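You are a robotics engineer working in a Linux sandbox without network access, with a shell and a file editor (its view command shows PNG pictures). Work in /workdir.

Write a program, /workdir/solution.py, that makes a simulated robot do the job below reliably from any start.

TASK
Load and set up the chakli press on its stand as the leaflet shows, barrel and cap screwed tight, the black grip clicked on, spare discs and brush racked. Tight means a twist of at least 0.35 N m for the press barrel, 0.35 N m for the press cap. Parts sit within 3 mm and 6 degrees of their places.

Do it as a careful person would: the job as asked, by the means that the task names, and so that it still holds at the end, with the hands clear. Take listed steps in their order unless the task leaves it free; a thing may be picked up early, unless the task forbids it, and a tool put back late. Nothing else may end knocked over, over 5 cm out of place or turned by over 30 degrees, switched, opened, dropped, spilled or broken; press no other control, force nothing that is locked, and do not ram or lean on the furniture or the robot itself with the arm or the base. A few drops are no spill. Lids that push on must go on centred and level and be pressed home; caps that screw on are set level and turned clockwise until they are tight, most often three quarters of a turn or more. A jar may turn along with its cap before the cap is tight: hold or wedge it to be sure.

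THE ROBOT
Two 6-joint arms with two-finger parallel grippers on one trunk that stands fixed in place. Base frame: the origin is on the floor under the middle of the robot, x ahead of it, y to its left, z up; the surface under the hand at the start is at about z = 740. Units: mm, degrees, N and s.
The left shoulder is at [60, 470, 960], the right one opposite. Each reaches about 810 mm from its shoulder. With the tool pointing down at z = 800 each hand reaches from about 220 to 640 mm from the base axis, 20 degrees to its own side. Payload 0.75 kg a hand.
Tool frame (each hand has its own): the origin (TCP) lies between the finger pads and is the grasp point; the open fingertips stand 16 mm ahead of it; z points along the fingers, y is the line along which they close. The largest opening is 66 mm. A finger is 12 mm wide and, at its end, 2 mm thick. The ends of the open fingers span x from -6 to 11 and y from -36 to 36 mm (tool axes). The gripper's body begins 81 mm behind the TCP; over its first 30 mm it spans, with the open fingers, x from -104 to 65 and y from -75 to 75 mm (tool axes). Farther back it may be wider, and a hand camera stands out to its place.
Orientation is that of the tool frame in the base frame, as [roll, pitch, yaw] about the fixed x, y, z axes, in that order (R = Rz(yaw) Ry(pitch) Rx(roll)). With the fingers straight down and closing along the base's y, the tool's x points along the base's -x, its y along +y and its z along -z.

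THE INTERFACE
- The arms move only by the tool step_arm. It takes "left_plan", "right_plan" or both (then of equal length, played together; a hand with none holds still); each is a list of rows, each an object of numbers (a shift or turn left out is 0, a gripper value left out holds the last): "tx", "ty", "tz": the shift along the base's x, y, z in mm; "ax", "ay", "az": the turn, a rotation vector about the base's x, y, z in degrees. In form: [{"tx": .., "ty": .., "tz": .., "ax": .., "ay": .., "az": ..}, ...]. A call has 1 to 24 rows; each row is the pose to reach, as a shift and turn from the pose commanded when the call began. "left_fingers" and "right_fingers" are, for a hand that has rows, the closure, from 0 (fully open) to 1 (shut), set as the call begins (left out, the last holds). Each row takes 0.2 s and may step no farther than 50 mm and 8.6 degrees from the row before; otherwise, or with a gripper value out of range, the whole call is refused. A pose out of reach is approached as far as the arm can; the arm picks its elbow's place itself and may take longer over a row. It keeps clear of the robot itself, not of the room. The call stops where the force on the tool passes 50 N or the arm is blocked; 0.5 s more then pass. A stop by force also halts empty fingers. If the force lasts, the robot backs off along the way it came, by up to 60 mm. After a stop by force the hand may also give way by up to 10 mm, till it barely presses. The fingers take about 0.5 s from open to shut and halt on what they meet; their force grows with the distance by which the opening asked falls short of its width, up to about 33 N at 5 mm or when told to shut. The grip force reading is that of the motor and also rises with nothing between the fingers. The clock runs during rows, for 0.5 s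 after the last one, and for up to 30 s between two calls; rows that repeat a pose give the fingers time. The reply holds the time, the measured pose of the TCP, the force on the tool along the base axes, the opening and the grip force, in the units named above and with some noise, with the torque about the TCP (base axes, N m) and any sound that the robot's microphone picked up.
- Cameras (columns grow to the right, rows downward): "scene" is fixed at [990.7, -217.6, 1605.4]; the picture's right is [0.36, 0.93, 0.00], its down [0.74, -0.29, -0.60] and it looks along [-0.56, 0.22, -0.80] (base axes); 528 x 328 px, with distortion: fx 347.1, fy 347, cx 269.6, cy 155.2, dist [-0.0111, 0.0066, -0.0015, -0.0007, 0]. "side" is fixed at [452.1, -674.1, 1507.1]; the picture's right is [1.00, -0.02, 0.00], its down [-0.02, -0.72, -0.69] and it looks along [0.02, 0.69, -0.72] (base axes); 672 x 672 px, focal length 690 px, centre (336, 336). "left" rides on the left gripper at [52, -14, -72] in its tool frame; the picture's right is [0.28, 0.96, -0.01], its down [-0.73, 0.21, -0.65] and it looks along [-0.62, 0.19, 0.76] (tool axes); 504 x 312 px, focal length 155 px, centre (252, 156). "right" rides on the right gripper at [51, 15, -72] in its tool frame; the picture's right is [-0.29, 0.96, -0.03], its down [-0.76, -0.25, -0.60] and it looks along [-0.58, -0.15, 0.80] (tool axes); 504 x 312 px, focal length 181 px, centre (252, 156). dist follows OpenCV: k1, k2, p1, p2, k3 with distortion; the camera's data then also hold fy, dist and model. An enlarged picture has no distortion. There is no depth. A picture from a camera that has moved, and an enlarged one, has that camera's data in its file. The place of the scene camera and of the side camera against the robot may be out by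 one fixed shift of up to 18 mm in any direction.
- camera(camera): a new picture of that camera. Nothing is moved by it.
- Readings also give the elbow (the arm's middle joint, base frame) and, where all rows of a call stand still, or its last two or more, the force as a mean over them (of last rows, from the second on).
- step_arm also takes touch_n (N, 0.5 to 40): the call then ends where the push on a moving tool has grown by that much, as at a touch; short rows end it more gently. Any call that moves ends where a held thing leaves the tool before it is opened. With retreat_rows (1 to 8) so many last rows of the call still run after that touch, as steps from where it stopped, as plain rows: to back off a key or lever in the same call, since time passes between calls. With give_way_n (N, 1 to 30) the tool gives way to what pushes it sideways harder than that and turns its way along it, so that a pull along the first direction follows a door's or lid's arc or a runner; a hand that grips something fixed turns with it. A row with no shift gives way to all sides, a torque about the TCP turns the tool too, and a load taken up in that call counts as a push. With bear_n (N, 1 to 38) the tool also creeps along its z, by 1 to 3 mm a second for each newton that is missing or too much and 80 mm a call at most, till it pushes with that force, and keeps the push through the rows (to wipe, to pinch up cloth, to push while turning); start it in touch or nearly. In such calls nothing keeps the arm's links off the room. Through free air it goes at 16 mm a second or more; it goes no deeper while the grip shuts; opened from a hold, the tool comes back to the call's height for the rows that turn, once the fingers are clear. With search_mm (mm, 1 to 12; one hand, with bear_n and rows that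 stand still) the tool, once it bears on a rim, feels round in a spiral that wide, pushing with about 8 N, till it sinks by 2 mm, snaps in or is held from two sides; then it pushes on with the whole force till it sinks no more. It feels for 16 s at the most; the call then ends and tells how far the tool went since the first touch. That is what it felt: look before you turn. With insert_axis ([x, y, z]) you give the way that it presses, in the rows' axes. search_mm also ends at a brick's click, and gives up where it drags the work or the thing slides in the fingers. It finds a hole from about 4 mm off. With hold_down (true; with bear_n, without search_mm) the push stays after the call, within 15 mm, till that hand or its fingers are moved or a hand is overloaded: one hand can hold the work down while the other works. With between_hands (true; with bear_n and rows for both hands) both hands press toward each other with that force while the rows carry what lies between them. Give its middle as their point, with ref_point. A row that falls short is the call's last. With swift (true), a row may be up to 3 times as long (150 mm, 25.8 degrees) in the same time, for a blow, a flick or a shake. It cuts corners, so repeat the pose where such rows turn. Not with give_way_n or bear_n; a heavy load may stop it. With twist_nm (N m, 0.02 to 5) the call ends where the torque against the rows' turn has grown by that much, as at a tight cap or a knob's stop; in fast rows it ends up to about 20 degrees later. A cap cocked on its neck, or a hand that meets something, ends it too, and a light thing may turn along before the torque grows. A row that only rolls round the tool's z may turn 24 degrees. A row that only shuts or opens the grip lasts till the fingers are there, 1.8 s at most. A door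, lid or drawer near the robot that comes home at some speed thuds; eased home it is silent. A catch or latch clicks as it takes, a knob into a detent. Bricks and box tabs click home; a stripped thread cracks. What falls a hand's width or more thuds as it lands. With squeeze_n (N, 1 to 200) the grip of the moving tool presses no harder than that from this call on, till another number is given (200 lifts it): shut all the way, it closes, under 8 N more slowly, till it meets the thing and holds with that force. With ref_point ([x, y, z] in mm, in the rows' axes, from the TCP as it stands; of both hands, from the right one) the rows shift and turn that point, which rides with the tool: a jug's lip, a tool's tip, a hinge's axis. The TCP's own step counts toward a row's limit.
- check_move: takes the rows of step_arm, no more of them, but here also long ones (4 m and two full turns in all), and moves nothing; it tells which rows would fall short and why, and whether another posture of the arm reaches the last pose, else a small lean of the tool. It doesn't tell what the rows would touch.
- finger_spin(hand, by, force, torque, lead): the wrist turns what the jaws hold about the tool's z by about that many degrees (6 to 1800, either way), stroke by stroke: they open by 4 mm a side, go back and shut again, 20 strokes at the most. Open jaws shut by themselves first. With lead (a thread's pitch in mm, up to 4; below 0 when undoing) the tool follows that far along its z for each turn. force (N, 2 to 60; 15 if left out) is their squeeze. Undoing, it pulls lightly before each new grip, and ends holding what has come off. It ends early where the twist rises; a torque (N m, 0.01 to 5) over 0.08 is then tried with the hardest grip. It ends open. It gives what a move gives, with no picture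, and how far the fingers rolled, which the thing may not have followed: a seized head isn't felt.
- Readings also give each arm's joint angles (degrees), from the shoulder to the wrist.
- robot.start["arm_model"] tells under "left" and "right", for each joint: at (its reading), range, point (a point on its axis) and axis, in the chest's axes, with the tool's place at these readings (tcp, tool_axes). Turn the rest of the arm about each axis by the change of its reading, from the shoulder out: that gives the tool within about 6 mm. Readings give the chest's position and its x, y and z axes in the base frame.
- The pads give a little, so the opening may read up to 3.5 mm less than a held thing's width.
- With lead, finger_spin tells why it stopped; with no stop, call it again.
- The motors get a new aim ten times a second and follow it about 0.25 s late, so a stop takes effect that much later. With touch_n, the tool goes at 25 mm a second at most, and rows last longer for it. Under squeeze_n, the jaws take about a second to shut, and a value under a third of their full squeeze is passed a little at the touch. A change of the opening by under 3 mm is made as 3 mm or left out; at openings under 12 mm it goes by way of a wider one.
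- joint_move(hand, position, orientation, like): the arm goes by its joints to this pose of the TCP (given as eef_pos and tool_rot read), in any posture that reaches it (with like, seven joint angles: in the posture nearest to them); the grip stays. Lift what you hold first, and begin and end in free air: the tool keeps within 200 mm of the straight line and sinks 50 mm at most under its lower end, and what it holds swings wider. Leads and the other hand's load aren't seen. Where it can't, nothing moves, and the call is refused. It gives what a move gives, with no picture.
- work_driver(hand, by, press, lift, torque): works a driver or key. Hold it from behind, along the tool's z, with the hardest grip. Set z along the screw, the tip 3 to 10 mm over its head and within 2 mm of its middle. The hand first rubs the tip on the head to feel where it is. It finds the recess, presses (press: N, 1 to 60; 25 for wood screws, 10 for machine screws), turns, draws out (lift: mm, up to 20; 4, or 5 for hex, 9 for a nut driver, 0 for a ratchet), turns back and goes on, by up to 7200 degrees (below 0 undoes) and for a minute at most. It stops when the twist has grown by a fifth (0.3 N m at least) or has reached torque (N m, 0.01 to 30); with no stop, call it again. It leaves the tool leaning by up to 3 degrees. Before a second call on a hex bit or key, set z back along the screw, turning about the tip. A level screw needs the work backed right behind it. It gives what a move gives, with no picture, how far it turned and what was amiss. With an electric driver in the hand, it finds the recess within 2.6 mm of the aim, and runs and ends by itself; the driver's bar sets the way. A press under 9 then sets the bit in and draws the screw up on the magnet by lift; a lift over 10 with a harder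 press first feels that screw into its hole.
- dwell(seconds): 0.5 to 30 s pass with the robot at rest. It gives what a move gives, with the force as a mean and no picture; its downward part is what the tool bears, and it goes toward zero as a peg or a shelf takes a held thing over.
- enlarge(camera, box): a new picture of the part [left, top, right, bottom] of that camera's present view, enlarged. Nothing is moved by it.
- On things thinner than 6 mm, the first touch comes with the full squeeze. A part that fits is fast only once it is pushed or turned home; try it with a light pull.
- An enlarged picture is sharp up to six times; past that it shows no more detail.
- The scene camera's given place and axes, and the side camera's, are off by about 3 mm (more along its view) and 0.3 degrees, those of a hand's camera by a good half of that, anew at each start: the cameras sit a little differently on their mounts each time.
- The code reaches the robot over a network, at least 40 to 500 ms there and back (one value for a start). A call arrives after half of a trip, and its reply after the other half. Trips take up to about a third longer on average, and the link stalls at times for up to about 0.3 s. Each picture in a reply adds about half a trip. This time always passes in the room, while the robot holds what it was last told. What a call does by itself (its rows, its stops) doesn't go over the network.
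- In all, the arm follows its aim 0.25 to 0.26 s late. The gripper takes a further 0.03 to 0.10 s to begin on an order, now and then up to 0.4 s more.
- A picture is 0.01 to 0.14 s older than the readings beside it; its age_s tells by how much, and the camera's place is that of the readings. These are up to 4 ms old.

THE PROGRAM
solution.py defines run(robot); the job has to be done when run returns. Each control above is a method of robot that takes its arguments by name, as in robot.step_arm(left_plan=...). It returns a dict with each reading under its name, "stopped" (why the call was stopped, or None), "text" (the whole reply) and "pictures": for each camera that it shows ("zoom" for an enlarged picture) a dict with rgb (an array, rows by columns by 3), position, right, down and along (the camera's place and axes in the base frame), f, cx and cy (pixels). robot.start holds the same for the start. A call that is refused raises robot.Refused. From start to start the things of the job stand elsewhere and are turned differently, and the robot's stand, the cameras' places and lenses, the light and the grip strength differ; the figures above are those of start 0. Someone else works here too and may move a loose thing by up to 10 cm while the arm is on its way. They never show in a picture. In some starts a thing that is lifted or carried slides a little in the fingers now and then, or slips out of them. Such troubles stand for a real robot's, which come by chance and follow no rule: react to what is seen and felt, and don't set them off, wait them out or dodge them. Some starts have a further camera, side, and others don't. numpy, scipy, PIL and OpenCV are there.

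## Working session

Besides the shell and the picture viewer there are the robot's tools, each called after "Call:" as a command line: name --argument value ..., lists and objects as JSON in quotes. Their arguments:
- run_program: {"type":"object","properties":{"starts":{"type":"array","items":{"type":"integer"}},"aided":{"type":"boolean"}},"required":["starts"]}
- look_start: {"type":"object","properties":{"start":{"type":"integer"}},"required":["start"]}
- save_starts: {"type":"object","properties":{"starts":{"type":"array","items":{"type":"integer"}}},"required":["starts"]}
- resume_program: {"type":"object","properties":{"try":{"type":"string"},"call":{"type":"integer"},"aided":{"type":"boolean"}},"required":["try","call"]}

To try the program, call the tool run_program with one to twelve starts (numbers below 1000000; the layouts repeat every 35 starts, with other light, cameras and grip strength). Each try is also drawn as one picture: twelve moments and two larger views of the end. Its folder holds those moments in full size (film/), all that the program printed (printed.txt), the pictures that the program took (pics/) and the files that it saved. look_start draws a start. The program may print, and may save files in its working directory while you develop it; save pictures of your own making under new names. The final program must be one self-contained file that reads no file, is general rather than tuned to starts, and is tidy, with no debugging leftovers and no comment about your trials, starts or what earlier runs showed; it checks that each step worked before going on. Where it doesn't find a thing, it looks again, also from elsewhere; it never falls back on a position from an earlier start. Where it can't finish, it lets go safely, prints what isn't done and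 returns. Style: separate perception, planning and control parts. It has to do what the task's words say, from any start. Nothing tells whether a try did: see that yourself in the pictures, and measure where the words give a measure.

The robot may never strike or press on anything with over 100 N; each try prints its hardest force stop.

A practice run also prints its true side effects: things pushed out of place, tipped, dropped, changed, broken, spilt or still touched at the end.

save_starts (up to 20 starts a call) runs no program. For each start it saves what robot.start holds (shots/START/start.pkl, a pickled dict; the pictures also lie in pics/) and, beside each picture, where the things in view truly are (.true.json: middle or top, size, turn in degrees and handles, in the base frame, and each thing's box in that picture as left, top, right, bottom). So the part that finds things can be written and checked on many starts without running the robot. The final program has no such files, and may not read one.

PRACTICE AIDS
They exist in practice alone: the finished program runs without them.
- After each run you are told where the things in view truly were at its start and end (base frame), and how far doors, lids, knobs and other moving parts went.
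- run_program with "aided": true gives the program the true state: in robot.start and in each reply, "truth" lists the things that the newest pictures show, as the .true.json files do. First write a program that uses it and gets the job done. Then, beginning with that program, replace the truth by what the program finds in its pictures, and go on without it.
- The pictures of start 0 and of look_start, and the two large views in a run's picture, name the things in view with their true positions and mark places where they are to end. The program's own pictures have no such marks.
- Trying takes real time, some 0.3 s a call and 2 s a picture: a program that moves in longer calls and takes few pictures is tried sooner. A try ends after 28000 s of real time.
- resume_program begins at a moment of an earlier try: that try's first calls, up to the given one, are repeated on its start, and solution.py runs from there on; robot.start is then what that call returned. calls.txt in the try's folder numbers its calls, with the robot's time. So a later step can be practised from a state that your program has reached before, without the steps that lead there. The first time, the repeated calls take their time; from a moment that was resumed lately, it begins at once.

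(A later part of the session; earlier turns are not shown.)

```bash
cd /workdir && cat src/i_looking.py src/f_scene.py
```

```text
# ============================================================================ control: moving and looking

class Scout:
    """Moves the hands through free air and keeps the scene up to date with their cameras."""

    def __init__(self, robot):
        self.arms = [Arm(robot, name) for name in ("left", "right")]
        self.scene = self.planner = self.active = None

    def travel(self, arm, goal, speed=200):
        """Bring a tool to a pose, with the other arm out of the way."""
        if self.active is not arm:
            self.park()
            arm.jump(arm.chain.solve(parking(arm)))     # a stop of either arm resets the commands of both
            self.active = arm
        path = self.planner.route(arm, goal) if self.planner else np.linspace(arm.q, arm.chain.solve(goal), 20)
        arm.follow(path, speed)
        if not arm.command_known or length((arm.pose - goal)[:3, 3]) > 9:
            say("resync", arm.command_known, difference(arm.pose, goal))  # DEV
            arm.jump(path[-1])

    def park(self):
        if self.active:
            self.travel(self.active, parking(self.active))
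            self.active = None

    def view_from(self, arm, pose, points=None, margin=0):
        self.travel(arm, pose)
        return arm.look(points, margin)

    def get_bearings(self):
        """Calibrate both arms on the stand, then find everything else."""
        for arm in self.arms:
            arm.jump(arm.chain.solve(parking(arm)))
        for _ in range(3):
            calibration = Calibration(self.arms)
            if all(self.calibrate(arm, calibration) for arm in self.arms):
                break
        else:
            raise Stuck("the stand was not found")
        note("cal", calibration.stand, calibration.scale, {a.name: (a.offsets, a.mount) for a in self.arms})  # DEV
        views = self.survey()
        self.scene = Scene(calibration.stand, calibration.scale)
        self.scene.chart(views)
        self.planner = Planner(self.scene, self.arms)
        note("survey", None)  # DEV
        if not self.recognise(views):
            self.find_missing()
        self.scene.note_holders()
        note("scene", self.scene.boards, self.scene.edge, [p.pose for p in self.scene.parts])  # DEV

    def calibrate(self, arm, calibration):
        def add_view(point, distance, yaw, lean, margin):
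            pose = viewpoint(arm, point, distance, yaw, lean)
            if pose is not None:
                calibration.add_stand(arm, self.view_from(arm, pose, point, margin))

        self.travel(arm, shift([480, arm.side * 400, 930]) @ DOWN)
        views = []
        for gap in (20, WIDEST):
            arm.set_gap(gap)
            views.append(arm.look(arm.pose[:3, 3], gap / 2 + 14))
        calibration.add_fingers(arm, views)
        for y, yaw in ((0, 40), (120, 0), (-120, 70)):
            if calibration.stand is None:
                add_view(np.array([460, y, TABLE_ROUGHLY]), 380, yaw * arm.side, 0, 190)
        if calibration.stand is None:
            return False
        for station in ((400, 0, 40), (260, 0, 0), (240, 80, 0), (240, 155, 0), (230, 0, 30), (240, -80, 0), (240, -155, 0)):
            add_view(calibration.stand[:3, 3], *station, 115)
        return calibration.review(arm)

    def survey(self, yaw=0):
        """Pictures of the whole table from above."""
        views = []
        for arm in sorted(self.arms, key=lambda arm: arm is not self.active):
            for y, rows in ((140, (280, 400, 520, 640)), (420, (640, 520, 400, 280))):
                for x in rows:
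                    spot = np.array([x, y * arm.side, TABLE_ROUGHLY + 20])
                    pose = viewpoint(arm, spot, 360, yaw - heading(spot - arm.chain.shoulder))
                    if pose is not None:
                        views.append(self.view_from(arm, pose, spot, 135))
        return views

    def handier(self, point, bonus=0):
        """The arm that is nearer to a point, with a bonus (mm) for the one that is at work."""
        if self.active and self.active.load:
            return self.active
        return min(self.arms, key=lambda arm: length(point - arm.chain.shoulder) - bonus * (arm is self.active))

    def inspect(self, *parts):
        """See the stand, and parts on it from two sides. Tells whether they all show about where they should."""
        scene, centre = self.scene, parts[0].centre
        options = [(*self.planner.vantages(arm, centre), arm) for arm in self.arms]
        _, poses, arm = min(options, key=lambda option: option[0] - 12 * (option[2] is self.active))
        views = []
        for pose in poses:
            self.travel(arm, pose)
            if not views and not self.check_stand(arm):
                raise Mishap("the stand has moved")
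            views.append([arm.look(np.vstack(part.solids()), 8) for part in parts])
        for part, own in zip(parts, zip(*views)):
            found = scene.refine(part, own)
            if not found.good:
                return False
            part.pose = found.pose
        return bool(views)

    def views_of(self, point, distance, stations, margin):
        """Pictures of a point from several (yaw, lean)."""
        arm = self.handier(point, 120)
        poses = [viewpoint(arm, point, distance, *station) for station in stations]
        return [self.view_from(arm, pose, point, margin) for pose in poses if pose is not None]

    def recognise(self, views, **area):
        """Find missing parts in pictures, with a closer look at doubtful finds. Tells whether none is missing now."""
        scene = self.scene
        scene.mirages = []
        for _ in range(4):
            known_mirages = len(scene.mirages)
            for part in sorted(scene.recognise(views, **area), key=lambda part: part.centre[1]):
                close = self.views_of(part.centre, 220, [(0, 0), (70, 25)], 60)
                found = scene.refine(part, close, 8) if close else Match(part.pose)
                if found.good and self.scene.plausible(part, found.pose):
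                    part.pose = part.settled(found.pose)
                else:
                    scene.mirages.append((part.kind, part.centre))
                    part.pose = None
            if len(scene.mirages) == known_mirages:
                break
        return all(part.pose is not None for part in scene.parts)

    def find_missing(self, near=None):
        """Search for the parts whose place is not known: round a point first, then all over the table."""
        if near is not None:
            x, y = near[:2]
            views = [view for step in ((-70, 0), (0, 70), (70, 0), (0, -70)) for view in
                     self.views_of(np.array([x + step[0], y + step[1], self.scene.table + 20]), 330, [(0, 0)], 130)]
            if self.recognise(views, area=(x - 160, x + 160, y - 160, y + 160)):
                return
        for yaw in (40, -40):
            if self.recognise(self.survey(yaw)):
                return
        raise Stuck("not found: " + ", ".join(part.name for part in self.scene.parts if part.pose is None))

    def refind(self, part, near=None):
        near = part.centre if near is None else near
        part.pose, part.mounted = None, False
        self.find_missing(near)

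    def see_stand(self, view, reach):
        """Bring the stand's pose up to date from a picture. Tells whether it showed there."""
        scene = self.scene
        blockers = [(part.shape, part.pose) for part in scene.neighbours(scene.stand)]
        pose, fit = fit_in_view(view, scene.stand.shape, scene.stand.pose, [reach, reach, 1.5, 0, 0, reach / 2],
                                reach, blockers)
        show("stand", [Contour(view, scene.stand.shape, inverse(view.pose) @ pose, [(s, inverse(view.pose) @ p, .8) for s, p in blockers])], f"{fit.score:.2f}")  # DEV
        say("  see stand", fit.score, fit.counts, fit.unknowns[[0, 1, 2, 5]])  # DEV
        if fit.score < 0.5 or fit.counts[0] < 50:
            return False
        scene.move_stand(pose)
        return True

    def check_stand(self, arm):
        """See the stand from where a hand is, else from farther off. Tells whether it is about where it was."""
        stand, before, here = self.scene.stand, self.scene.stand.pose, arm.pose
        if not self.see_stand(arm.look(np.vstack(stand.solids())), 8):
            self.refind_stand()
            self.travel(arm, here)
        return stand.offset(stand.pose, before)[0] < 10

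    def refind_stand(self):
        scene = self.scene
        for station in ((0, 0), (70, 10), (-70, 10)):
            for view in self.views_of(scene.stand.pose[:3, 3], 380, [station], 190):
                if self.see_stand(view, 25):
                    return
                pose, fit = spot_stand(view, scene.stand.shape)
                if fit.score > 0.6:
                    scene.move_stand(shift([*pose[:2, 3], scene.stand.pose[2, 3]]) @ turn(Z * heading(pose[:, 0])))
                    if self.see_stand(view, 25):
                        return
        raise Stuck("the stand was not found")


# ============================================================================ perception: the things on the table

class Part:
    """One thing of the job, at the scale of this press."""

    def __init__(self, kind, scale):
        self.kind, self.name, self.scale = kind, kind.name, scale
        self.shape = kind.shape.scaled(scale)
        corners = self.shape.corners
        self.middle = (corners.min(axis=0) + corners.max(axis=0)) / 2
        self.pose = None
        self.mounted = False    # whether it rides on the stand
        turns = [turn(Z * a) for a in np.arange(0, 360, kind.period or 10)]
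        flips = [np.eye(4), turn(X * 180, self.middle)][:1 + kind.reversible]
        self.symmetries = np.array([a @ b for b in flips for a in turns])

    @property
    def centre(self):
        return carry(self.pose, self.middle)

    def resting(self, tilt=0, height=0):
        """Its pose when it lies with this tilt, its middle over the origin."""
        pose = turn(Y * tilt) @ shift(-self.middle)
        return shift(Z * (height - carry(pose, self.shape.corners)[:, 2].min())) @ pose

    def ways_to_lie(self, usual_only):
        for tilt, height in self.kind.rests[:1 if usual_only else None]:
            period = (180 if self.kind.reversible else 360) if tilt else self.kind.period
            for yaw in np.arange(0, period or 1, 12):
                yield turn(Z * yaw) @ self.resting(tilt, height)

    def settled(self, pose, tolerance=3):
        """A pose that is nearly one of rest, made exactly so."""
        for tilt, _ in self.kind.rests:
            for wanted in (tilt, 180 - tilt)[:1 + self.kind.reversible]:
                excess = angle_between(pose[:3, 2], Z) - wanted
                if abs(excess) < tolerance:
                    return turn(unit(np.cross(pose[:3, 2], Z)) * excess, carry(pose, self.middle)) @ pose
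        return pose

    def offset(self, pose, other):
        """How far apart two poses of this part are, in mm and in degrees, its symmetries aside."""
        tilt = angle_between(pose[:3, 2], other[:3, 2])
        angle = min(tilt, 180 - tilt) if self.kind.reversible else tilt
        if self.kind.period:
            angle = min(length(difference(alike, other)[3:]) for alike in pose @ self.symmetries)
        return length(carry(pose - other, self.middle)), angle

    def solids(self):
        return [carry(self.pose, hull.corners) for hull, _ in self.shape.solids]

    def overlaps(self, pose, other, other_pose):
        def reaches_into(a, a_pose, b, b_pose):
            core = a.middle + 0.6 * (np.r_[a.shape.corners, [a.middle]] - a.middle)
            return b.shape.distance(carry(inverse(b_pose) @ a_pose, core)).min() < (8 if a.kind is b.kind else 0)
        return (length(carry(pose, self.middle) - carry(other_pose, other.middle)) < 12
                or reaches_into(self, pose, other, other_pose) or reaches_into(other, other_pose, self, pose))


@dataclass
class Match:
    """Where pictures put a part: `score` is the share of its edges that they bear out, `shown` their length."""
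    pose: np.ndarray
    score: float = 0.0
    shown: float = 0.0

    @property
    def good(self):
        return self.score > 0.42 and self.shown > 40

    @property
    def evidence(self):
        return (self.score - 0.4) * np.sqrt(self.shown)


def match(part, pose, views, sigmas, reaches, others=(), play=0.5, axes=np.eye(3)):
    """Fit a part to pictures whose cameras may each be out by `play` mm; `others` may hide it.

    `sigmas` tell how far it may be shifted along, and turned about, the axes.
    """
    middle = carry(pose, part.middle)

    def placed(x):
        return shift(axes @ x[:3]) @ turn(axes @ x[3:6], middle) @ pose

    def sight(number, view):
        back = inverse(view.pose)
        return Sight(view, part.shape, lambda x: shift([*x[6 + 2 * number:][:2], 0]) @ back @ placed(x),
                     [(other.shape, back @ other.pose, 0.3) for other in others])

    sights = [sight(*numbered) for numbered in enumerate(views)]
    fit = fit_edges(sights, np.r_[sigmas, [play * (len(views) > 1)] * 2 * len(views)], reaches)
    return Match(placed(fit.unknowns), fit.score, fit.counts.sum() * part.shape.spacing)


def match_held(part, view, tool, squash):
    """Fit a part that is held, perhaps squashed, and may have slid or swung between the pads."""
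    flatten = tool @ np.diag([1, squash, 1, 1]) @ inverse(tool)
    view.blockers = [blocker for blocker in view.blockers if blocker[0] is not part.shape]

    def fit_from(pose):
        return match(part, pose, [view], [2, 0.5, 2, 1.5, 4, 1.5], [4, 2.5, 1.5, 1, 0.7], axes=tool[:3, :3])

    found = fit_from(flatten @ part.pose)
    if found.score < 0.62:
        swung = [turn(tool[:3, 1] * angle, carry(tool, Z * 8)) @ flatten @ part.pose for angle in range(-36, 37, 12)]
        slid = [shift(s) @ pose for pose in swung for s in likely_shifts(view, part.shape, pose, 10, 1, tool[:3, ::2])]
        found = max([found] + [fit_from(pose) for pose in slid], key=lambda other: other.evidence + (other is found))
    show("held", [Contour(view, part.shape, inverse(view.pose) @ found.pose)], f"{found.score:.2f}")  # DEV
    found.pose = inverse(flatten) @ found.pose
    found.pose = frame(found.pose[:3, 3], found.pose[:3, 1], found.pose[:3, 2])
    return found


def best_views(part, pose, views, count=3):
    """The views that show most of a part."""
    sparse = part.shape.thinned(60)
    shares = []
    for view in views:
        seen_as = inverse(view.pose) @ pose
        contour = Contour(view, sparse, seen_as) if view.contains(view.project(carry(seen_as, part.middle)), -30) else ()
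        shares.append(len(contour) and len(contour) / contour.total)
    return [views[i] for i in np.argsort(shares)[::-1][:count] if shares[i] > 0.5]


def search(part, poses, views, spots, step, count):
    """The likeliest places of a part that lies, in one of these poses, somewhere on a grid of spots."""
    sparse = part.shape.thinned(100)
    guesses = [(score, shift(spots[row, column]) @ pose) for pose in poses
               for score, row, column in summits(vote(views, sparse, pose, spots, step, 160), 3, count)]
    tried, matches = [], []
    for _, pose in sorted(guesses, key=lambda guess: -guess[0]):
        if len(tried) < count and all(length(carry(pose - p, part.middle)) > 2.5 * step
                                      or angle_between(pose[:3, 2], p[:3, 2]) > 30 for p in tried):
            tried.append(pose)
            if chosen := best_views(part, pose, views):
                found = match(part, pose, chosen, [5, 5, 4, 6, 6, 12], [7, 4, 2.5, 1.5], play=1.0)
                found.score -= max(0.0, echo(part, found.pose, chosen) - 0.25)
                matches.append(found)
    return matches


def echo(part, pose, views):
    """How well a part also fits when slid on by its own size: so it does where only a long edge was matched."""
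    size, sparse = np.ptp(part.shape.corners, axis=0).max(), part.shape.thinned(100)
    ways = [sign * way for way in (pose[:3, 2], unit(np.cross(pose[:3, 2] + 1e-3 * X, Z))) for sign in (1, -1)]
    supports = [np.concatenate([Contour(view, sparse, inverse(view.pose) @ shift(way * size) @ pose).support(0.9)
                                for view in views]) for way in ways]
    return max(support.sum() / (len(support) + 10) for support in supports)


def find_board(views, stand, side, top):
    """The board to one side of the stand: the corners of its top."""
    shape = Shape(5).prism(rectangle(-152, 152, -120, 120, -BOARD_HEIGHT), BOARD_HEIGHT)
    spots = grid(340, 580, -100, 100, 8) + [0, stand[1, 3] + side * 280, top]
    guesses = [(score, shift(spots[row, column]) @ turn(Z * yaw)) for yaw in range(-24, 25, 3)
               for score, row, column in summits(vote(views, shape.thinned(150), turn(Z * yaw), spots, 14, 900), 2, 1)]
    boards = []
    for _, pose in sorted(guesses, key=lambda guess: -guess[0])[:4]:
        def placed(x):
            return nudged(pose, [*x[:3], 0, 0, x[3]]) @ np.diag([1 + x[4], 1 + x[5], 1, 1])
        sights = [Sight(view, shape, lambda x, back=inverse(view.pose): back @ placed(x)) for view in views]
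        fit = fit_edges(sights, [20, 20, 2, 5, 0.04, 0.04], [20, 12, 6, 3, 2])
        oddness = np.maximum(np.abs(fit.unknowns[4:]) - 0.07, 0).sum()
        boards.append((fit.score - 4 * oddness, carry(placed(fit.unknowns), shape.corners[4:])))
    return max(boards, key=lambda board: board[0])[1]


def find_table_edge(views, height, things):
    """The table's near edge, as a pose whose x axis points onto the table. `things` are points known to be on it."""
    shape = Shape(8).line(-Y * 400, Y * 400)
    shape.solids.append((Hull(rectangle(1, 2, -400, 400, -2), rectangle(1, 2, -400, 400, -1)), None))
    edges = []
    for yaw in np.arange(-14, 14.1, 0.5):
        pose = turn(Z * yaw)
        nearest = carry(inverse(pose), things)[:, 0].min()
        spots = grid(nearest - 120, nearest + 10, 0, 0, 3) + Z * height
        edges += [(score, shift(spots[row, 0]) @ pose)
                  for score, row, _ in summits(vote(views, shape, pose, spots, 4, 900), 2, 1)]
    score, pose = max(edges, key=lambda edge: edge[0])
    say("table edge", score, pose[0, 3], heading(pose[:, 0]))  # DEV
    return pose if score > 0.55 else shift([things[:, 0].min(), 0, height])


class Scene:
    """What is known of the table and of everything on it."""

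    def __init__(self, stand_pose, scale):
        self.scale = scale
        self.stand = Part(STAND, scale)
        self.stand.pose = stand_pose
        self.table = stand_pose[2, 3] - STAND_HEIGHT * scale
        self.parts = [Part(kind, scale) for kind in
                      [DISC] * len(SLOTS) + [RING, STAR, BARREL, DOUGH, PLUNGER, WING, CAP, GRIP, BRUSH]]
        self.boards, self.holders, self.edge = [], [], None
        self.mirages = []       # (kind, place) of finds that a closer look did not bear out

    def part(self, kind):
        return next(part for part in self.parts if part.kind is kind)

    def known(self, *but):
        return [part for part in [self.stand, *self.parts] if part.pose is not None and part not in but]

    def move_stand(self, pose):
        change = pose @ inverse(self.stand.pose)
        for part in self.known():
            if part.mounted or part is self.stand:
                part.pose = change @ part.pose

    def chart(self, views):
        """Find the boards and the table's edge."""
        self.boards = [find_board(views, self.stand.pose, side, self.table + BOARD_HEIGHT) for side in (1, -1)]
        self.edge = find_table_edge(views, self.table, np.vstack(self.boards + self.stand.solids()))

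    def note_holders(self):
        """Mark the room that the rack, blocks and holder take under and beside the parts that came on them."""
        for part in self.known(self.stand):
            radius, height = part.kind.holder
            if radius:
                self.holders.append(polygon(radius, self.table + BOARD_HEIGHT + height, 12, centre=part.centre))

    def ground(self, spots):
        """The spots, set on the table, on a board or on the stand."""
        spots = spots * [1, 1, 0] + Z * self.table
        for corners, height in zip([self.stand.solids()[0], *self.boards], [STAND_HEIGHT * self.scale] + 2 * [BOARD_HEIGHT]):
            inside = Hull(corners + Z * 50, corners - Z * 50).distance(spots.reshape(-1, 3)) < 0
            spots[inside.reshape(spots.shape[:-1]), 2] = self.table + height
        return spots

    def plausible(self, part, pose):
        """Whether a part could be at a pose: over the table, not sunk into it, and clear of the other parts."""
        centre = carry(pose, part.middle)
        sunk = self.ground(centre[None])[0, 2] - carry(pose, part.shape.corners)[:, 2].min()
        return (carry(inverse(self.edge), centre)[0] > 0 and sunk < 6 + 10 * (part.kind is not DISC)
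                and not any(kind is part.kind and length(place - centre) < 10 for kind, place in self.mirages)
                and not any(part.overlaps(pose, other, other.pose) for other in self.known(part)))

    def recognise(self, views, area=(220, 720, -600, 620), step=5):
        """Look in the pictures for the missing parts, first as they usually lie. Returns the doubtful finds."""
        spots = self.ground(grid(*area, step))
        doubtful = []
        for usual_only, least in ((True, 0.55), (False, 0.45)):
            missing = [part for part in self.parts if part.pose is None]
            offers = []
            for part in {part.name: part for part in missing}.values():
                count = 4 + 5 * sum(other.kind is part.kind for other in self.parts)
                offers += [(found, part.kind) for found in
                           search(part, part.ways_to_lie(usual_only), views, spots, step, count) if found.score > least]
            for found, kind in sorted(offers, key=lambda offer: -offer[0].evidence):
                part = next((part for part in missing if part.kind is kind and part.pose is None), None)
                if part and self.plausible(part, found.pose):
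                    part.pose = part.settled(found.pose)
                    say("found", part.name, part.centre, part.pose[:3, 2], found.score, found.evidence)  # DEV
                    doubtful += [part] * int(found.evidence < 9)
        return doubtful

    def neighbours(self, part, *but):
        return [other for other in self.known(part, *but) if length(other.centre - part.centre) < 170]

    def refine(self, part, views, reach=0, sigmas=(3, 3, 2.5, 3, 3, 6)):
        """Fit a part to close pictures, near where it is thought to be."""
        shifts = [np.zeros(3)] + (likely_shifts(views[-1], part.shape, part.pose, reach, 2) if reach else [])
        found = max((match(part, shift(s) @ part.pose, views, sigmas, [4, 2.5, 1.5, 1], self.neighbours(part))
                     for s in shifts), key=lambda found: found.evidence)
        show(part.name, [Contour(views[-1], part.shape, inverse(views[-1].pose) @ found.pose)], f"{found.score:.2f}")  # DEV
        say("  see", part.name, found.score, int(found.shown), carry(found.pose - part.pose, part.middle), difference(found.pose, part.pose)[3:])  # DEV
        return found
```

```bash
cd /workdir && cat src/a_head.py | head -245; cat src/d_kinematics.py
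```

```text
"""Load and set up a chakli press on its stand with a two-armed robot.

Parts of this file: geometry, part models, perception, planning, control, and the job itself.
Units are mm, degrees, N and s. A pose is a 4 x 4 matrix.
"""
import copy
import functools
from dataclasses import dataclass, field, replace

import cv2
import numpy as np
from scipy.optimize import least_squares
from scipy.spatial import ConvexHull


# ============================================================================ geometry

X, Y, Z = np.eye(3)


def unit(v):
    v = np.asarray(v, float)
    return v / (np.linalg.norm(v, axis=-1, keepdims=True) + 1e-12)


def length(v):
    return float(np.linalg.norm(v))


def wrap(angle, period=360.0):
    return (angle + period / 2) % period - period / 2


def heading(v):
    return float(np.degrees(np.arctan2(v[1], v[0])))


def angle_between(a, b):
    return float(np.degrees(np.arccos(np.clip(unit(a) @ unit(b), -1, 1))))


def shift(v):
    pose = np.eye(4)
    pose[:3, 3] = v
    return pose


def turn(rotvec, about=None):
    """The pose that turns by a rotation vector, about the origin or a given point."""
    pose = np.eye(4)
    pose[:3, :3] = cv2.Rodrigues(np.radians(np.asarray(rotvec, float)))[0]
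    if about is not None:
        pose[:3, 3] = about - pose[:3, :3] @ about
    return pose


def rotvec_of(pose):
    m = pose[:3, :3]
    sine = np.array([m[2, 1] - m[1, 2], m[0, 2] - m[2, 0], m[1, 0] - m[0, 1]]) / 2
    cosine = (np.trace(m) - 1) / 2
    if cosine < -0.99:
        return np.degrees(cv2.Rodrigues(np.ascontiguousarray(m))[0].ravel())
    return unit(sine) * np.degrees(np.arctan2(length(sine), cosine))


def motion(six):
    """The pose for three shifts and a rotation vector."""
    pose = turn(six[3:6])
    pose[:3, 3] = six[:3]
    return pose


def nudged(pose, six):
    """A pose shifted, and turned about its own origin, along the outer axes."""
    return shift(six[:3]) @ turn(six[3:6], pose[:3, 3]) @ pose


def difference(to, start):
    """The six numbers by which `nudged` takes one pose to another."""
    return np.r_[to[:3, 3] - start[:3, 3], rotvec_of(to[:3, :3] @ start[:3, :3].T)]


def inverse(pose):
    return np.linalg.inv(pose)


def carry(pose, points):
    return np.asarray(points, float) @ pose[:3, :3].T + pose[:3, 3]


def carry_all(poses, points):
    """The points under each of many poses."""
    return points @ poses[..., :3, :3].swapaxes(-1, -2) + poses[..., None, :3, 3]


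def frame(origin, y_axis, z_axis):
    """The pose with the given z axis, and its y axis as near as can be to the given one."""
    z = unit(z_axis)
    x = unit(np.cross(y_axis, z))
    pose = shift(origin)
    pose[:3, :3] = np.c_[x, np.cross(z, x), z]
    return pose


def polygon(radius, z, corners=24, phase=0.0, centre=(0, 0)):
    a = np.radians(phase) + np.arange(corners) * 2 * np.pi / corners
    return np.c_[centre[0] + radius * np.cos(a), centre[1] + radius * np.sin(a), np.full(corners, float(z))]


def rectangle(x0, x1, y0, y1, z):
    return np.array([[x0, y0, z], [x1, y0, z], [x1, y1, z], [x0, y1, z]], float)


class Hull:
    """A convex solid, as the planes that bound it."""

    def __init__(self, *points):
        self.corners = np.vstack(points)
        planes = ConvexHull(self.corners).equations
        planes = planes[np.unique(planes.round(3) + 0.0, axis=0, return_index=True)[1]].astype(np.float32)
        self.normals, self.offsets = planes[:, :3], planes[:, 3:]

    def scaled(self, scale):
        return Hull(self.corners * scale)

    def distance(self, points):
        """How far points are outside, at the least; below zero inside."""
        return (self.normals @ points.T.astype(np.float32) + self.offsets).max(axis=0)

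    def crossing(self, points, rays, grow):
        """How far along each ray it enters and leaves the solid."""
        height = self.normals @ points.T + (self.offsets - np.float32(grow))
        slope = self.normals @ rays.T + np.float32(1e-9)
        at = -height / slope
        return np.where(slope < 0, at, 0).max(axis=0), np.where(slope > 0, at, 1e9).min(axis=0)


class Shape:
    """A part's model: its sharp edges, its round walls and the solids that hide what is behind them."""

    def __init__(self, spacing=2.5):
        self.spacing = spacing
        self.creases = np.zeros((0, 9))     # point, tangent, direction of the darker side (or zero)
        self.walls = np.zeros((0, 6))       # axis x, axis y, z, radius, slope, 1 if dark
        self.solids = []                    # (hull, hole or None)

    def line(self, a, b, dark=(0, 0, 0)):
        a, b = np.asarray(a, float), np.asarray(b, float)
        n = max(1, round(length(b - a) / self.spacing))
        points = a + (np.arange(n)[:, None] + 0.5) / n * (b - a)
        self.creases = np.r_[self.creases, np.c_[points, np.tile(np.r_[unit(b - a), dark], (n, 1))]]
        return self

    def loop(self, corners, dark=False):
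        for a, b in zip(corners, np.roll(corners, -1, axis=0)):
            self.line(a, b, np.cross(Z, unit(b - a)) * dark)
        return self

    def circle(self, radius, z, centre=(0, 0), dark=False):
        out = polygon(1, 0, max(14, round(2 * np.pi * radius / self.spacing)))
        self.creases = np.r_[self.creases, np.c_[out * radius + [*centre, z], np.cross(Z, out), -out * dark]]
        return self

    def prism(self, base, height, hole=None):
        top = base + Z * height
        self.loop(base).loop(top)
        for a, b in zip(base, top):
            self.line(a, b)
        self.solids.append((Hull(base, top), hole))
        return self

    def lathe(self, profile, bore=0.0, centre=(0, 0), dark=False):
        """A convex turned piece from (radius, z) pairs, with a bore right through it."""
        for radius, z in profile:
            self.circle(radius, z, centre)
        for (r0, z0), (r1, z1) in zip(profile, profile[1:]):
            n = round((z1 - z0) / self.spacing * 1.3)
            for t in (np.arange(n) + 0.5) / max(n, 1):
                wall = [*centre, z0 + t * (z1 - z0), r0 + t * (r1 - r0), (r1 - r0) / (z1 - z0), dark]
                self.walls = np.r_[self.walls, [wall]]
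        hole = drilling(bore, profile[0][1] - 1, profile[-1][1] + 1, centre) if bore else None
        self.solids.append((Hull(*[polygon(r, z, centre=centre) for r, z in profile]), hole))
        return self

    def scaled(self, scale):
        shape = Shape(self.spacing)
        shape.creases = self.creases * np.repeat([scale, 1], [3, 6])
        shape.walls = self.walls * np.repeat([scale, 1], [4, 2])
        shape.solids = [(hull.scaled(scale), hole and hole.scaled(scale)) for hull, hole in self.solids]
        return shape

    def thinned(self, count):
        """The same shape with about this many edge samples."""
        shape = copy.copy(self)
        stride = max(1.0, (len(self.creases) + 2 * len(self.walls)) / count)
        shape.creases, shape.walls = (rows[np.arange(0, len(rows) - 0.01, stride).astype(int)]
                                      for rows in (self.creases, self.walls))
        return shape

    @property
    def corners(self):
        return np.vstack([hull.corners for hull, _ in self.solids])

    def hides(self, points, eye, grow=-0.12):
        """Which points lie behind this shape, seen from the eye."""
        rays = unit(eye - points).astype(np.float32)
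        far = np.linalg.norm(eye - points, axis=1)
        points = points.astype(np.float32)
        hidden = np.zeros(len(points), bool)
        for hull, hole in self.solids:
            enter, leave = hull.crossing(points, rays, grow)
            hit = np.flatnonzero((leave > enter) & (enter < far))
            if hole is not None and len(hit):
                hole_enter, hole_leave = hole.crossing(points[hit], rays[hit], -grow)
                hit = hit[(hole_enter > enter[hit] + 1e-3) | (hole_leave < leave[hit] - 1e-3)]
            hidden[hit] = True
        return hidden

    def outline(self, eye):
        """The edges that show from the eye: rows of point, tangent and darker side."""
        rows = [self.creases]
        if len(self.walls):
            x, y, z, radius, slope, dark = self.walls.T
            away = np.hypot(eye[0] - x, eye[1] - y) + 1e-9
            cosine = (radius + slope * (eye[2] - z)) / away
            for side in (1, -1):
                a = np.arctan2(eye[1] - y, eye[0] - x) + side * np.arccos(np.clip(cosine, -1, 1))
                c, s = np.cos(a), np.sin(a)
                wall = np.stack([x + radius * c, y + radius * s, z, slope * c, slope * s, 1 + 0 * a,
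                                 -c * dark, -s * dark, 0 * a], axis=1)
                rows.append(wall[np.abs(cosine) < 0.98])
        rows = np.vstack(rows)
        return rows[~self.hides(rows[:, :3], eye)]

    def distance(self, points):
        """How far points are from the shape, its holes filled."""
        return np.min([hull.distance(points) for hull, _ in self.solids], axis=0)


def drilling(radius, z0, z1, centre=(0, 0)):
    return Hull(polygon(radius * 1.009, z0, centre=centre), polygon(radius * 1.009, z1 + 4, centre=centre))


# ============================================================================ model of an arm

JOINTS = [0, 1, 3, 4, 5, 6]     # of the seven readings, the third is no joint


def spin(axis, angles):
    """Rotation matrices about y (axis 1) or z (axis 2) for an array of angles."""
    a = np.radians(angles)
    i, j = (axis + 1) % 3, (axis + 2) % 3
    matrices = np.zeros(np.shape(a) + (3, 3))
    matrices[..., axis, axis] = 1
    matrices[..., i, i] = matrices[..., j, j] = np.cos(a)
    matrices[..., j, i] = np.sin(a)
    matrices[..., i, j] = -np.sin(a)
    return matrices


class Chain:
    """An arm's kinematics: waist, shoulder, elbow and a spherical wrist. All methods take arrays of postures."""

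    def __init__(self, model, tcp):
        points = np.array(model["point"], float)
        upper = points[3] - points[1]
        mirror = -np.sign(model["axis"][0][2])
        self.signs = np.array([mirror, 1, 1, mirror, 1, mirror])    # from the readings to the angles used here
        outward = spin(2, -mirror * model["at"][0])[:, 0]
        self.shoulder = np.array(tcp) - model["tcp"] + points[1]
        self.upper, self.fore = length(upper), length(points[5] - points[3])
        self.hand = length(model["tcp"] - points[5])
        self.crank = heading([upper[2], upper @ outward]) - model["at"][1]
        self.low, self.high = np.array(model["range"], float)[JOINTS].T

    def links(self, q):
        """The elbow, the wrist and the tool's pose."""
        q = np.moveaxis(np.asarray(q, float), -1, 0)
        waist = spin(2, -q[0])
        forearm = waist @ spin(1, q[1] + q[2])
        elbow = self.shoulder + self.upper * (waist @ spin(1, q[1] + self.crank))[..., 2]
        wrist = elbow + self.fore * forearm[..., 2]
        pose = np.zeros(q.shape[1:] + (4, 4))
        pose[..., :3, :3] = forearm @ spin(2, -q[3]) @ spin(1, q[4]) @ spin(2, -q[5])
        pose[..., :3, 3] = wrist + self.hand * pose[..., :3, 2]
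        pose[..., 3, 3] = 1
        return elbow, wrist, pose

    def pose(self, q):
        return self.links(q)[2]

    def reach(self, bend):
        """How far the wrist is from the shoulder with the elbow bent by this angle."""
        return np.sqrt(self.upper ** 2 + self.fore ** 2 + 2 * self.upper * self.fore * np.cos(np.radians(bend)))

    def within_reach(self, poses, bend=30):
        """The poses, drawn level toward the shoulder as far as the elbow needs to stay bent."""
        poses = np.array(poses, float)
        wrist = poses[..., :3, 3] - self.hand * poses[..., :3, 2] - self.shoulder
        allowed = np.sqrt(np.maximum(self.reach(bend) ** 2 - wrist[..., 2] ** 2, 1e4))
        excess = np.maximum(np.linalg.norm(wrist[..., :2], axis=-1) - allowed, 0)
        poses[..., :2, 3] -= unit(wrist[..., :2]) * excess[..., None]
        return poses

    def solve(self, poses):
        """Joint angles for poses, elbow up and wrist bent forward; out of reach the elbow comes out straight."""
        x, y, z = np.moveaxis(poses[..., :3, 3] - self.hand * poses[..., :3, 2] - self.shoulder, -1, 0)
        a, b = self.upper, self.fore
        bend = np.arccos(np.clip((x * x + y * y + z * z - a * a - b * b) / (2 * a * b), -1, 1))
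        rise = np.arctan2(np.hypot(x, y), z) - np.arctan2(b * np.sin(bend), a + b * np.cos(bend))
        waist, rise, bend = np.degrees([-np.arctan2(y, x), rise, bend])
        m = (spin(2, -waist) @ spin(1, rise + bend)).swapaxes(-1, -2) @ poses[..., :3, :3]
        wrist = np.degrees([-np.arctan2(m[..., 1, 2], m[..., 0, 2]), np.arccos(np.clip(m[..., 2, 2], -1, 1)),
                            -np.arctan2(m[..., 2, 1], -m[..., 2, 0])])
        return np.stack([waist, rise - self.crank, bend + self.crank, *wrist], axis=-1)

    def jacobian(self, q):
        """The TCP's shift (mm) and turn (degrees) for one degree of each joint."""
        here, *moved = self.pose(q + 0.01 * np.eye(7, 6, -1))
        return np.array([difference(pose, here) for pose in moved]).T / 0.01

    def torques(self, q, force, torque=(0, 0, 0)):
        """The joint torques (N m) that make the tool exert this force and torque."""
        jacobian = self.jacobian(q)
        return np.degrees(jacobian[:3].T) @ force / 1000 + jacobian[3:].T @ torque

    def weight_torques(self, q):
        """Roughly the torque (N m) that the arm's own weight puts on each joint."""
        def energy(posture):
            elbow, wrist, pose = self.links(posture)
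            return 9.81e-3 * (1.1 * elbow[..., 2] + 0.7 * wrist[..., 2] + 0.7 * pose[..., 2, :] @ [-10, 0, -100, 1])
        q = np.asarray(q, float)[..., None, :]
        return (energy(q) - energy(q + 0.01 * np.eye(6))) / np.radians(0.01)

    def strain(self, q):
        """How awkward postures are: near a joint's end, a straight elbow or a straight wrist. Endless if too near."""
        room = np.minimum(q - self.low, self.high - q).min(axis=-1)
        bend, wrist = q[..., 2] - self.crank, q[..., 4]
        fold = 112 - 14 * (np.abs(q[..., 5]) > 110) - wrist
        cost = (np.maximum(50 - bend, 0) / 18) ** 2 + (np.maximum(45 - wrist, 0) / 18) ** 2
        cost += (np.maximum(25 - room, 0) / 18) ** 2 + (q[..., 3] / 150) ** 2 + (q[..., 5] / 350) ** 2
        return np.where((room > 7) & (bend > 22) & (wrist > 19) & (fold > 0), cost, np.inf)
```

```bash
cd /workdir && cat exp/p2.py; cat dev.py; cat devhead.py devtail.py; cat lg rs tm.py th.py; ls runs | tail -15
```

```text
"""offline whole-plan costs from logged scenes"""
import sys; sys.path.insert(0,'/workdir')
from dev import *
import dev
exec(open('src/z_job.py').read())
def load(rn):
    f=f'runs/{rn}/scene.pkl'
    if not os.path.exists(f):
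        N={}
        for n,k,r in readlog(rn):
            if n=='start': N['start']=r
            if n=='note' and k in('cal','scene'): N[k]=r
            if 'scene' in N: break
        pickle.dump(N,open(f,'wb'))
    N=pickle.load(open(f,'rb')); rb=Stub(); rb.start=N['start']; A=[Arm(rb,h) for h in('left','right')]
    stand,scale,c=N['cal']; sc=Scene(stand,scale); sc.boards,sc.edge,poses=N['scene']
    for p,q in zip(sc.parts,poses): p.pose=q
    sc.note_holders()
    for a in A: a.offsets,a.mount=c[a.name]; a.measured=a.chain.solve(parking(a))-a.offsets
    return sc,A
class Sim(Job):
    def __init__(s,rn): s.scene,s.arms=load(rn); s.planner=Planner(s.scene,s.arms); s.active=None; s.out=[]; s.rng=np.random.default_rng(SEED)
    def get_bearings(s): pass
    def drag_stand(s,move):
        sc=s.scene; a=s.planner.stand_cost(sc.stand.pose); g=shift(move)@sc.stand.pose if move.shape==(3,) else move
        d=difference(g,sc.stand.pose)
        sc.move_stand(nudged(g,s.rng.normal(0,1,6)*[3,3,0,0,0,1.5]*(SEED>0))); s.out.append(f'drag({d[0]:.0f},{d[1]:.0f},{d[5]:.0f}){a:.0f}>{s.planner.stand_cost(sc.stand.pose):.0f}')
    def take(s,part,move):
        a=move.arm; a.load,a.hold,a.grasp=part,move.hold,move.grasp; s.out.append(f'{"d" if part.kind is DISC else part.name[:3]}{a.name[0].upper()}{move.cost:.0f}'); return True
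    def put_aside(s,arm,place): arm.load.pose=place; arm.load=None; s.out[-1]+='~'
    def mount(s,step):
        a=s.fetch(step); a.load=None; p=step.part; p.pose=s.place_of(step,step.seat); p.mounted=True
        v=min(s.planner.vantages(a,p.centre)[0] for a in s.arms)
        if v>32: s.out.append(f'(v{v:.0f})')
    def screw(s,part,t):
        a=s.handier(part.centre); q=a.chain.solve(part.pose@part.symmetries@t.hold.tool(part.scale)); s.out.append(f'scr{q[0,2]-a.chain.crank:.0f}')
    def screw_barrel(s,step): pass
    def retighten_barrel(s,step): pass
    def screw_cap(s,step): s.screw(step.part,CAP_HOME)
    def click_grip(s,step):
        grip,cap=step.part,s.scene.part(CAP)
        s.out.append('brace%.0f'%s.planner.brace(carry(cap.pose,Z*CAP_HEIGHT*cap.scale)+Z*3,carry(grip.pose,Z*GRIP_HEIGHT*grip.scale))[0])
SKIP_DISCS=False; SEED=int(os.environ.get('SEED',0))
def say(*a): pass
if __name__=='__main__':
  for rn in sys.argv[1:]:
    rn=os.path.basename(rn); j=Sim(rn); t=time.time()
    try: j.work()
    except Stuck as e: j.out.append('STUCK '+str(e))
    print(rn[9:],*j.out,f'{time.time()-t:.0f}s',flush=True)
import os
os.environ['OPENBLAS_NUM_THREADS']='1'
import glob,pickle,json,time,itertools
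for _f in sorted(glob.glob('/workdir/src/[a-y]_*.py')): exec(compile(open(_f).read(),_f,'exec'))
np.set_printoptions(precision=2,suppress=True,linewidth=170)
from scipy.spatial.transform import Rotation as Rot
def rpose(r,h):
    P=shift(r[h+'_eef_pos']); P[:3,:3]=Rot.from_euler('xyz',r[h+'_tool_rot'],degrees=True).as_matrix(); return P
def draw(view,contours,sc=1,text=''):
    im=cv2.resize(view.rgb,None,fx=sc,fy=sc,interpolation=cv2.INTER_CUBIC)
    for c in contours:
        for u,s in zip(c.pixels,c.support()):
            cv2.circle(im,tuple((((u+.5)*sc-.5)*16).astype(int)),12,(0,255,0) if s>.4 else (255,0,255),-1,cv2.LINE_AA,4)
    cv2.putText(im,text,(3,14),0,.45,(0,255,255),1)
    return im
def sheet(ims,cols,name='v/a.jpg',size=None):
    if size: ims=[cv2.resize(i,None,fx=min(size[0]/i.shape[1],size[1]/i.shape[0]),fy=min(size[0]/i.shape[1],size[1]/i.shape[0]),interpolation=cv2.INTER_AREA) for i in ims]
    h=max(i.shape[0] for i in ims);w=max(i.shape[1] for i in ims)
    M=np.zeros((h*((len(ims)+cols-1)//cols),w*cols,3),np.uint8)
    for k,i in enumerate(ims): M[h*(k//cols):h*(k//cols)+i.shape[0],w*(k%cols):w*(k%cols)+i.shape[1]]=i
    cv2.imwrite('/workdir/'+name,M[...,::-1],[1,90])
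def S(s): return np.diag([s,s,s,1.])
def note(*a): pass
def say(*a): print(*[round(float(x),2) if isinstance(x,(float,np.floating)) else x for x in a])
def show(*a): pass
def readlog(run,pics=True):
    if not os.path.isdir(run): run=glob.glob(f'/workdir/runs/{run}')[0]
    f=open(run+'/log.pkl','rb')
    while True:
        try: n,k,r=pickle.load(f)
        except Exception: return
        if n!='note' and pics:
            for p in (r.get('pictures') or {}).values(): p['rgb']=cv2.imdecode(np.frombuffer(p['rgb'],np.uint8),1)
        yield n,k,r
def plot(series,title='',size=(480,330),lines=False,xl=None,yl=None):
    im=np.full((size[1],size[0],3),255,np.uint8); A=np.vstack([np.c_[x,y] for x,y in series]); lo,hi=A.min(0),A.max(0)
    if xl: lo[0],hi[0]=xl
    if yl: lo[1],hi[1]=yl
    f=lambda p:(np.array([30,size[1]-18])+(np.array(p)-lo)/(hi-lo+1e-9)*[size[0]-40,-size[1]+30]).astype(int)
    for a in (0,1):
        r=(hi[a]-lo[a])/5+1e-9; st=10**np.floor(np.log10(r)); st*=5 if r/st>5 else 2 if r/st>2 else 1
        for t in np.arange(np.ceil(lo[a]/st),hi[a]/st)*st:
            p,q=lo.copy(),hi.copy(); p[a]=q[a]=t; cv2.line(im,f(p),f(q),(220,220,220) if abs(t)>1e-9 else (120,120,120)); cv2.putText(im,f'{t:.3g}',f(p)+([-8,13] if a==0 else [-29,3]),0,.33,(0,0,0))
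    for (x,y),c in zip(series,itertools.cycle([(220,0,0),(0,0,220),(0,160,0),(200,120,0),(160,0,160),(0,160,160)])):
        P=f(np.c_[x,y])
        for p in P: cv2.circle(im,p,1,c,-1)
        if lines: cv2.polylines(im,[P.astype(np.int32)],False,c)
    cv2.putText(im,title,(40,14),0,.45,(0,0,0)); return im
class Stub: pass
def views009(run):
    V=[];tag=None
    for n,k,r in readlog(run):
        if n=='start': rb=Stub(); rb.start=r; A={h:Arm(rb,h) for h in('left','right')}
        if n=='note' and k!='lag': tag=k
        if n!='note' and 'left_eef_pos' in r: last=r
        if n=='enlarge':
            a=A[k['camera']]; a.read(last); v=View(r['pictures']['zoom']); v.arm=a; v.joints=a.measured; v.gap=a.gap; v.tag=tag; V.append(v)
    return A,V,rb.start
def seat(v):
    a=v.arm; v.pose=a.chain.pose(v.joints+a.offsets)@a.mount; v.blockers=[(fingers_shape(round(v.gap)),inverse(a.mount),1.0)]; return v
def cal009(s):
    A,V,st=views009(f'009_start{s}'); stand,scale,c=pickle.load(open(f'/workdir/runs/009_start{s}/cal.pkl','rb'))
    for h,a in A.items(): a.offsets,a.mount=c[h]
    return A,[seat(v) for v in V],stand,scale
S009=[1,2,8,10,13,15,17,19,21,22,25,32]

def replay(run):
    """arms (calibrated as logged), views with .n (call number) and .arm, notes"""
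    V=[];N={};i=-1
    for n,k,r in readlog(run):
        if n=='note': N.setdefault(k,[]).append((i,*r)); continue
        i+=1
        if n=='start': rb=Stub(); rb.start=r; A={h:Arm(rb,h) for h in('left','right')}; N['start']=r
        if 'left_eef_pos' in r: last=r
        if n=='enlarge' and k['camera'] in A:
            a=A[k['camera']]; a.read(last); v=View(r['pictures']['zoom']); v.arm=a; v.joints=a.measured; v.gap=a.gap; v.n=i; v.truth=r.get('truth'); V.append(v)
    for h,a in A.items(): a.offsets,a.mount=N['cal'][0][3][h]
    return A,[seat(v) for v in V],N
import os
os.environ['OPENBLAS_NUM_THREADS']='1'; os.environ['OMP_NUM_THREADS']='1'
SKIP_DISCS=False

# ---- development wrapper
import pickle as _pk, time as _tm, traceback as _tb
np.set_printoptions(precision=2,suppress=True,linewidth=200)
class _Rec:
    def __init__(s,robot):
        s._r=robot; s.start=robot.start; s.Refused=robot.Refused; s.f=open('log.pkl','wb'); s.n=0; s.clock=0; s.truth={}; s.last=robot.start
        s.t=open('log.txt','w'); s.put('start',{},robot.start)
    def put(s,n,k,r):
        r=dict(r)
        if r.get('pictures'): r['pictures']={c:{**p,'rgb':cv2.imencode('.png',np.ascontiguousarray(p['rgb']),[16,1])[1].tobytes()} for c,p in r['pictures'].items()}
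        _pk.dump((n,k,r),s.f); s.f.flush()
    def __getattr__(s,n):
        def f(**k):
            s.n+=1
            try: r=getattr(s._r,n)(**k)
            except s.Refused as e:
                s.put(n,k,{'refused':str(e)}); say('REFUSED',n,str(e)[:200]); raise
            s.put(n,k,r); s.clock=r.get('clock',s.clock); s.last=r
            if r.get('stopped'): say('STOPPED',n,r['stopped'])
            for l in r.get('text','').split('\n'):
                if any(w in l.lower() for w in ('sound','heard','thud','click','crack')): say('SOUND',l[:200])
            return r
        return f
def note(kind,*a): _pk.dump(('note',kind,a),REC.f)
def say(*a): print(f'[{REC.n} {REC.clock:.0f}s cpu{_tm.process_time():.0f}]',*[round(float(x),2) if isinstance(x,(float,np.floating)) else x for x in a],file=REC.t,flush=True)
def show(tag,contours,text=''):
    v=contours[0].view; im=v.rgb.copy()
    for c in contours:
        for u,s in zip(c.pixels,c.support()): cv2.circle(im,tuple((u*16).astype(int)),12,(0,255,0) if s>.4 else (255,0,255),-1,cv2.LINE_AA,4)
    cv2.putText(im,f'{REC.n} {tag} {text}',(3,14),0,.45,(0,255,255),1); os.makedirs('ov',exist_ok=True)
    cv2.imwrite(f'ov/{REC.n:04d}_{tag.replace(" ","_")}.jpg',im[...,::-1],[1,85])
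_run=run
def run(robot):
    global REC
    cv2.setNumThreads(1)
    REC=_Rec(robot)
    try: _run(REC)
    except Exception:
        say(_tb.format_exc()); print('CRASH',_tb.format_exc()[-300:])
    import resource
    say('END mem',resource.getrusage(0).ru_maxrss//1024)
#!/bin/bash
# lg RUN [from-call [to-call]] : compact log
awk -v a=${2:-0} -v b=${3:-99999} '{n=substr($1,2)+0; if($1~/^\[/)keep=(n>=a&&n<=b); if(keep)print}' /workdir/runs/$1/log.txt | sed -E 's/^\[([0-9]+) [0-9]+s cpu[0-9]+\]/\1/; s/\[ +/[/g; s/ +\]/]/g; s/([0-9]\.[0-9])[0-9]([] ])/\1\2/2g' | tr -s ' '
#!/bin/bash
# rs RUNPREFIX : pecks per step, mishaps
for d in /workdir/runs/$1*; do r=$(basename $d); echo -n "${r#*start}: "; /workdir/lg $r | awk '$2=="STEP"{if(n!="")printf "%s%d%s ",n,c,m; n=($3=="spare")?"d":substr($3,1,3); c=0; m=""; l=-9} $2=="rim"{if($1!=l+1)c++; l=$1} $2=="MISHAP"{m=m"!"} END{printf "%s%d%s\n",n,c,m}'; done
"""tm.py RUN name : calls at which the thing truly moved"""
import sys; from dev import *
i=-1;last=None;c=0
for n,k,r in readlog(sys.argv[1],False):
    if n=='note': continue
    i+=1
    for t in r.get('truth') or []:
        if sys.argv[2] in t['name']:
            v=np.r_[t['centre'],t['yaw'],t['tilt']]
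            if last is None or np.abs(wrap(v-last)).max()>float(sys.argv[3]): 
                print(i,n,round(r.get('clock',0)),v.astype(int),np.round(r.get('left_eef_pos',[0])).astype(int),np.round(r.get('right_eef_pos',[0])).astype(int)); last=v; c+=1
    if c>14: break
"""th.py RUN name call... : true centre of the nearest thing of that name in the tool frame of the arm that looked"""
import sys; from dev import *
arms,views,N=replay(sys.argv[1])
for v in views:
    if str(v.n) in sys.argv[3:]:
        tool=v.arm.chain.pose(v.joints+v.arm.offsets)
        T=[t for t in v.truth or [] if sys.argv[2] in t['name']]
        t=min(T,key=lambda t:length(tool[:3,3]-t['centre']))
        print(v.n,carry(inverse(tool),t['centre']),t['yaw'],t['tilt'],'tool z',tool[:3,2],'y',tool[:3,1])
027_start32
027_start8
027_start9
028_start0
028_start11
028_start14
028_start18
028_start19
028_start20
028_start21
028_start3
028_start4
028_start5
028_start6
028_start7
```

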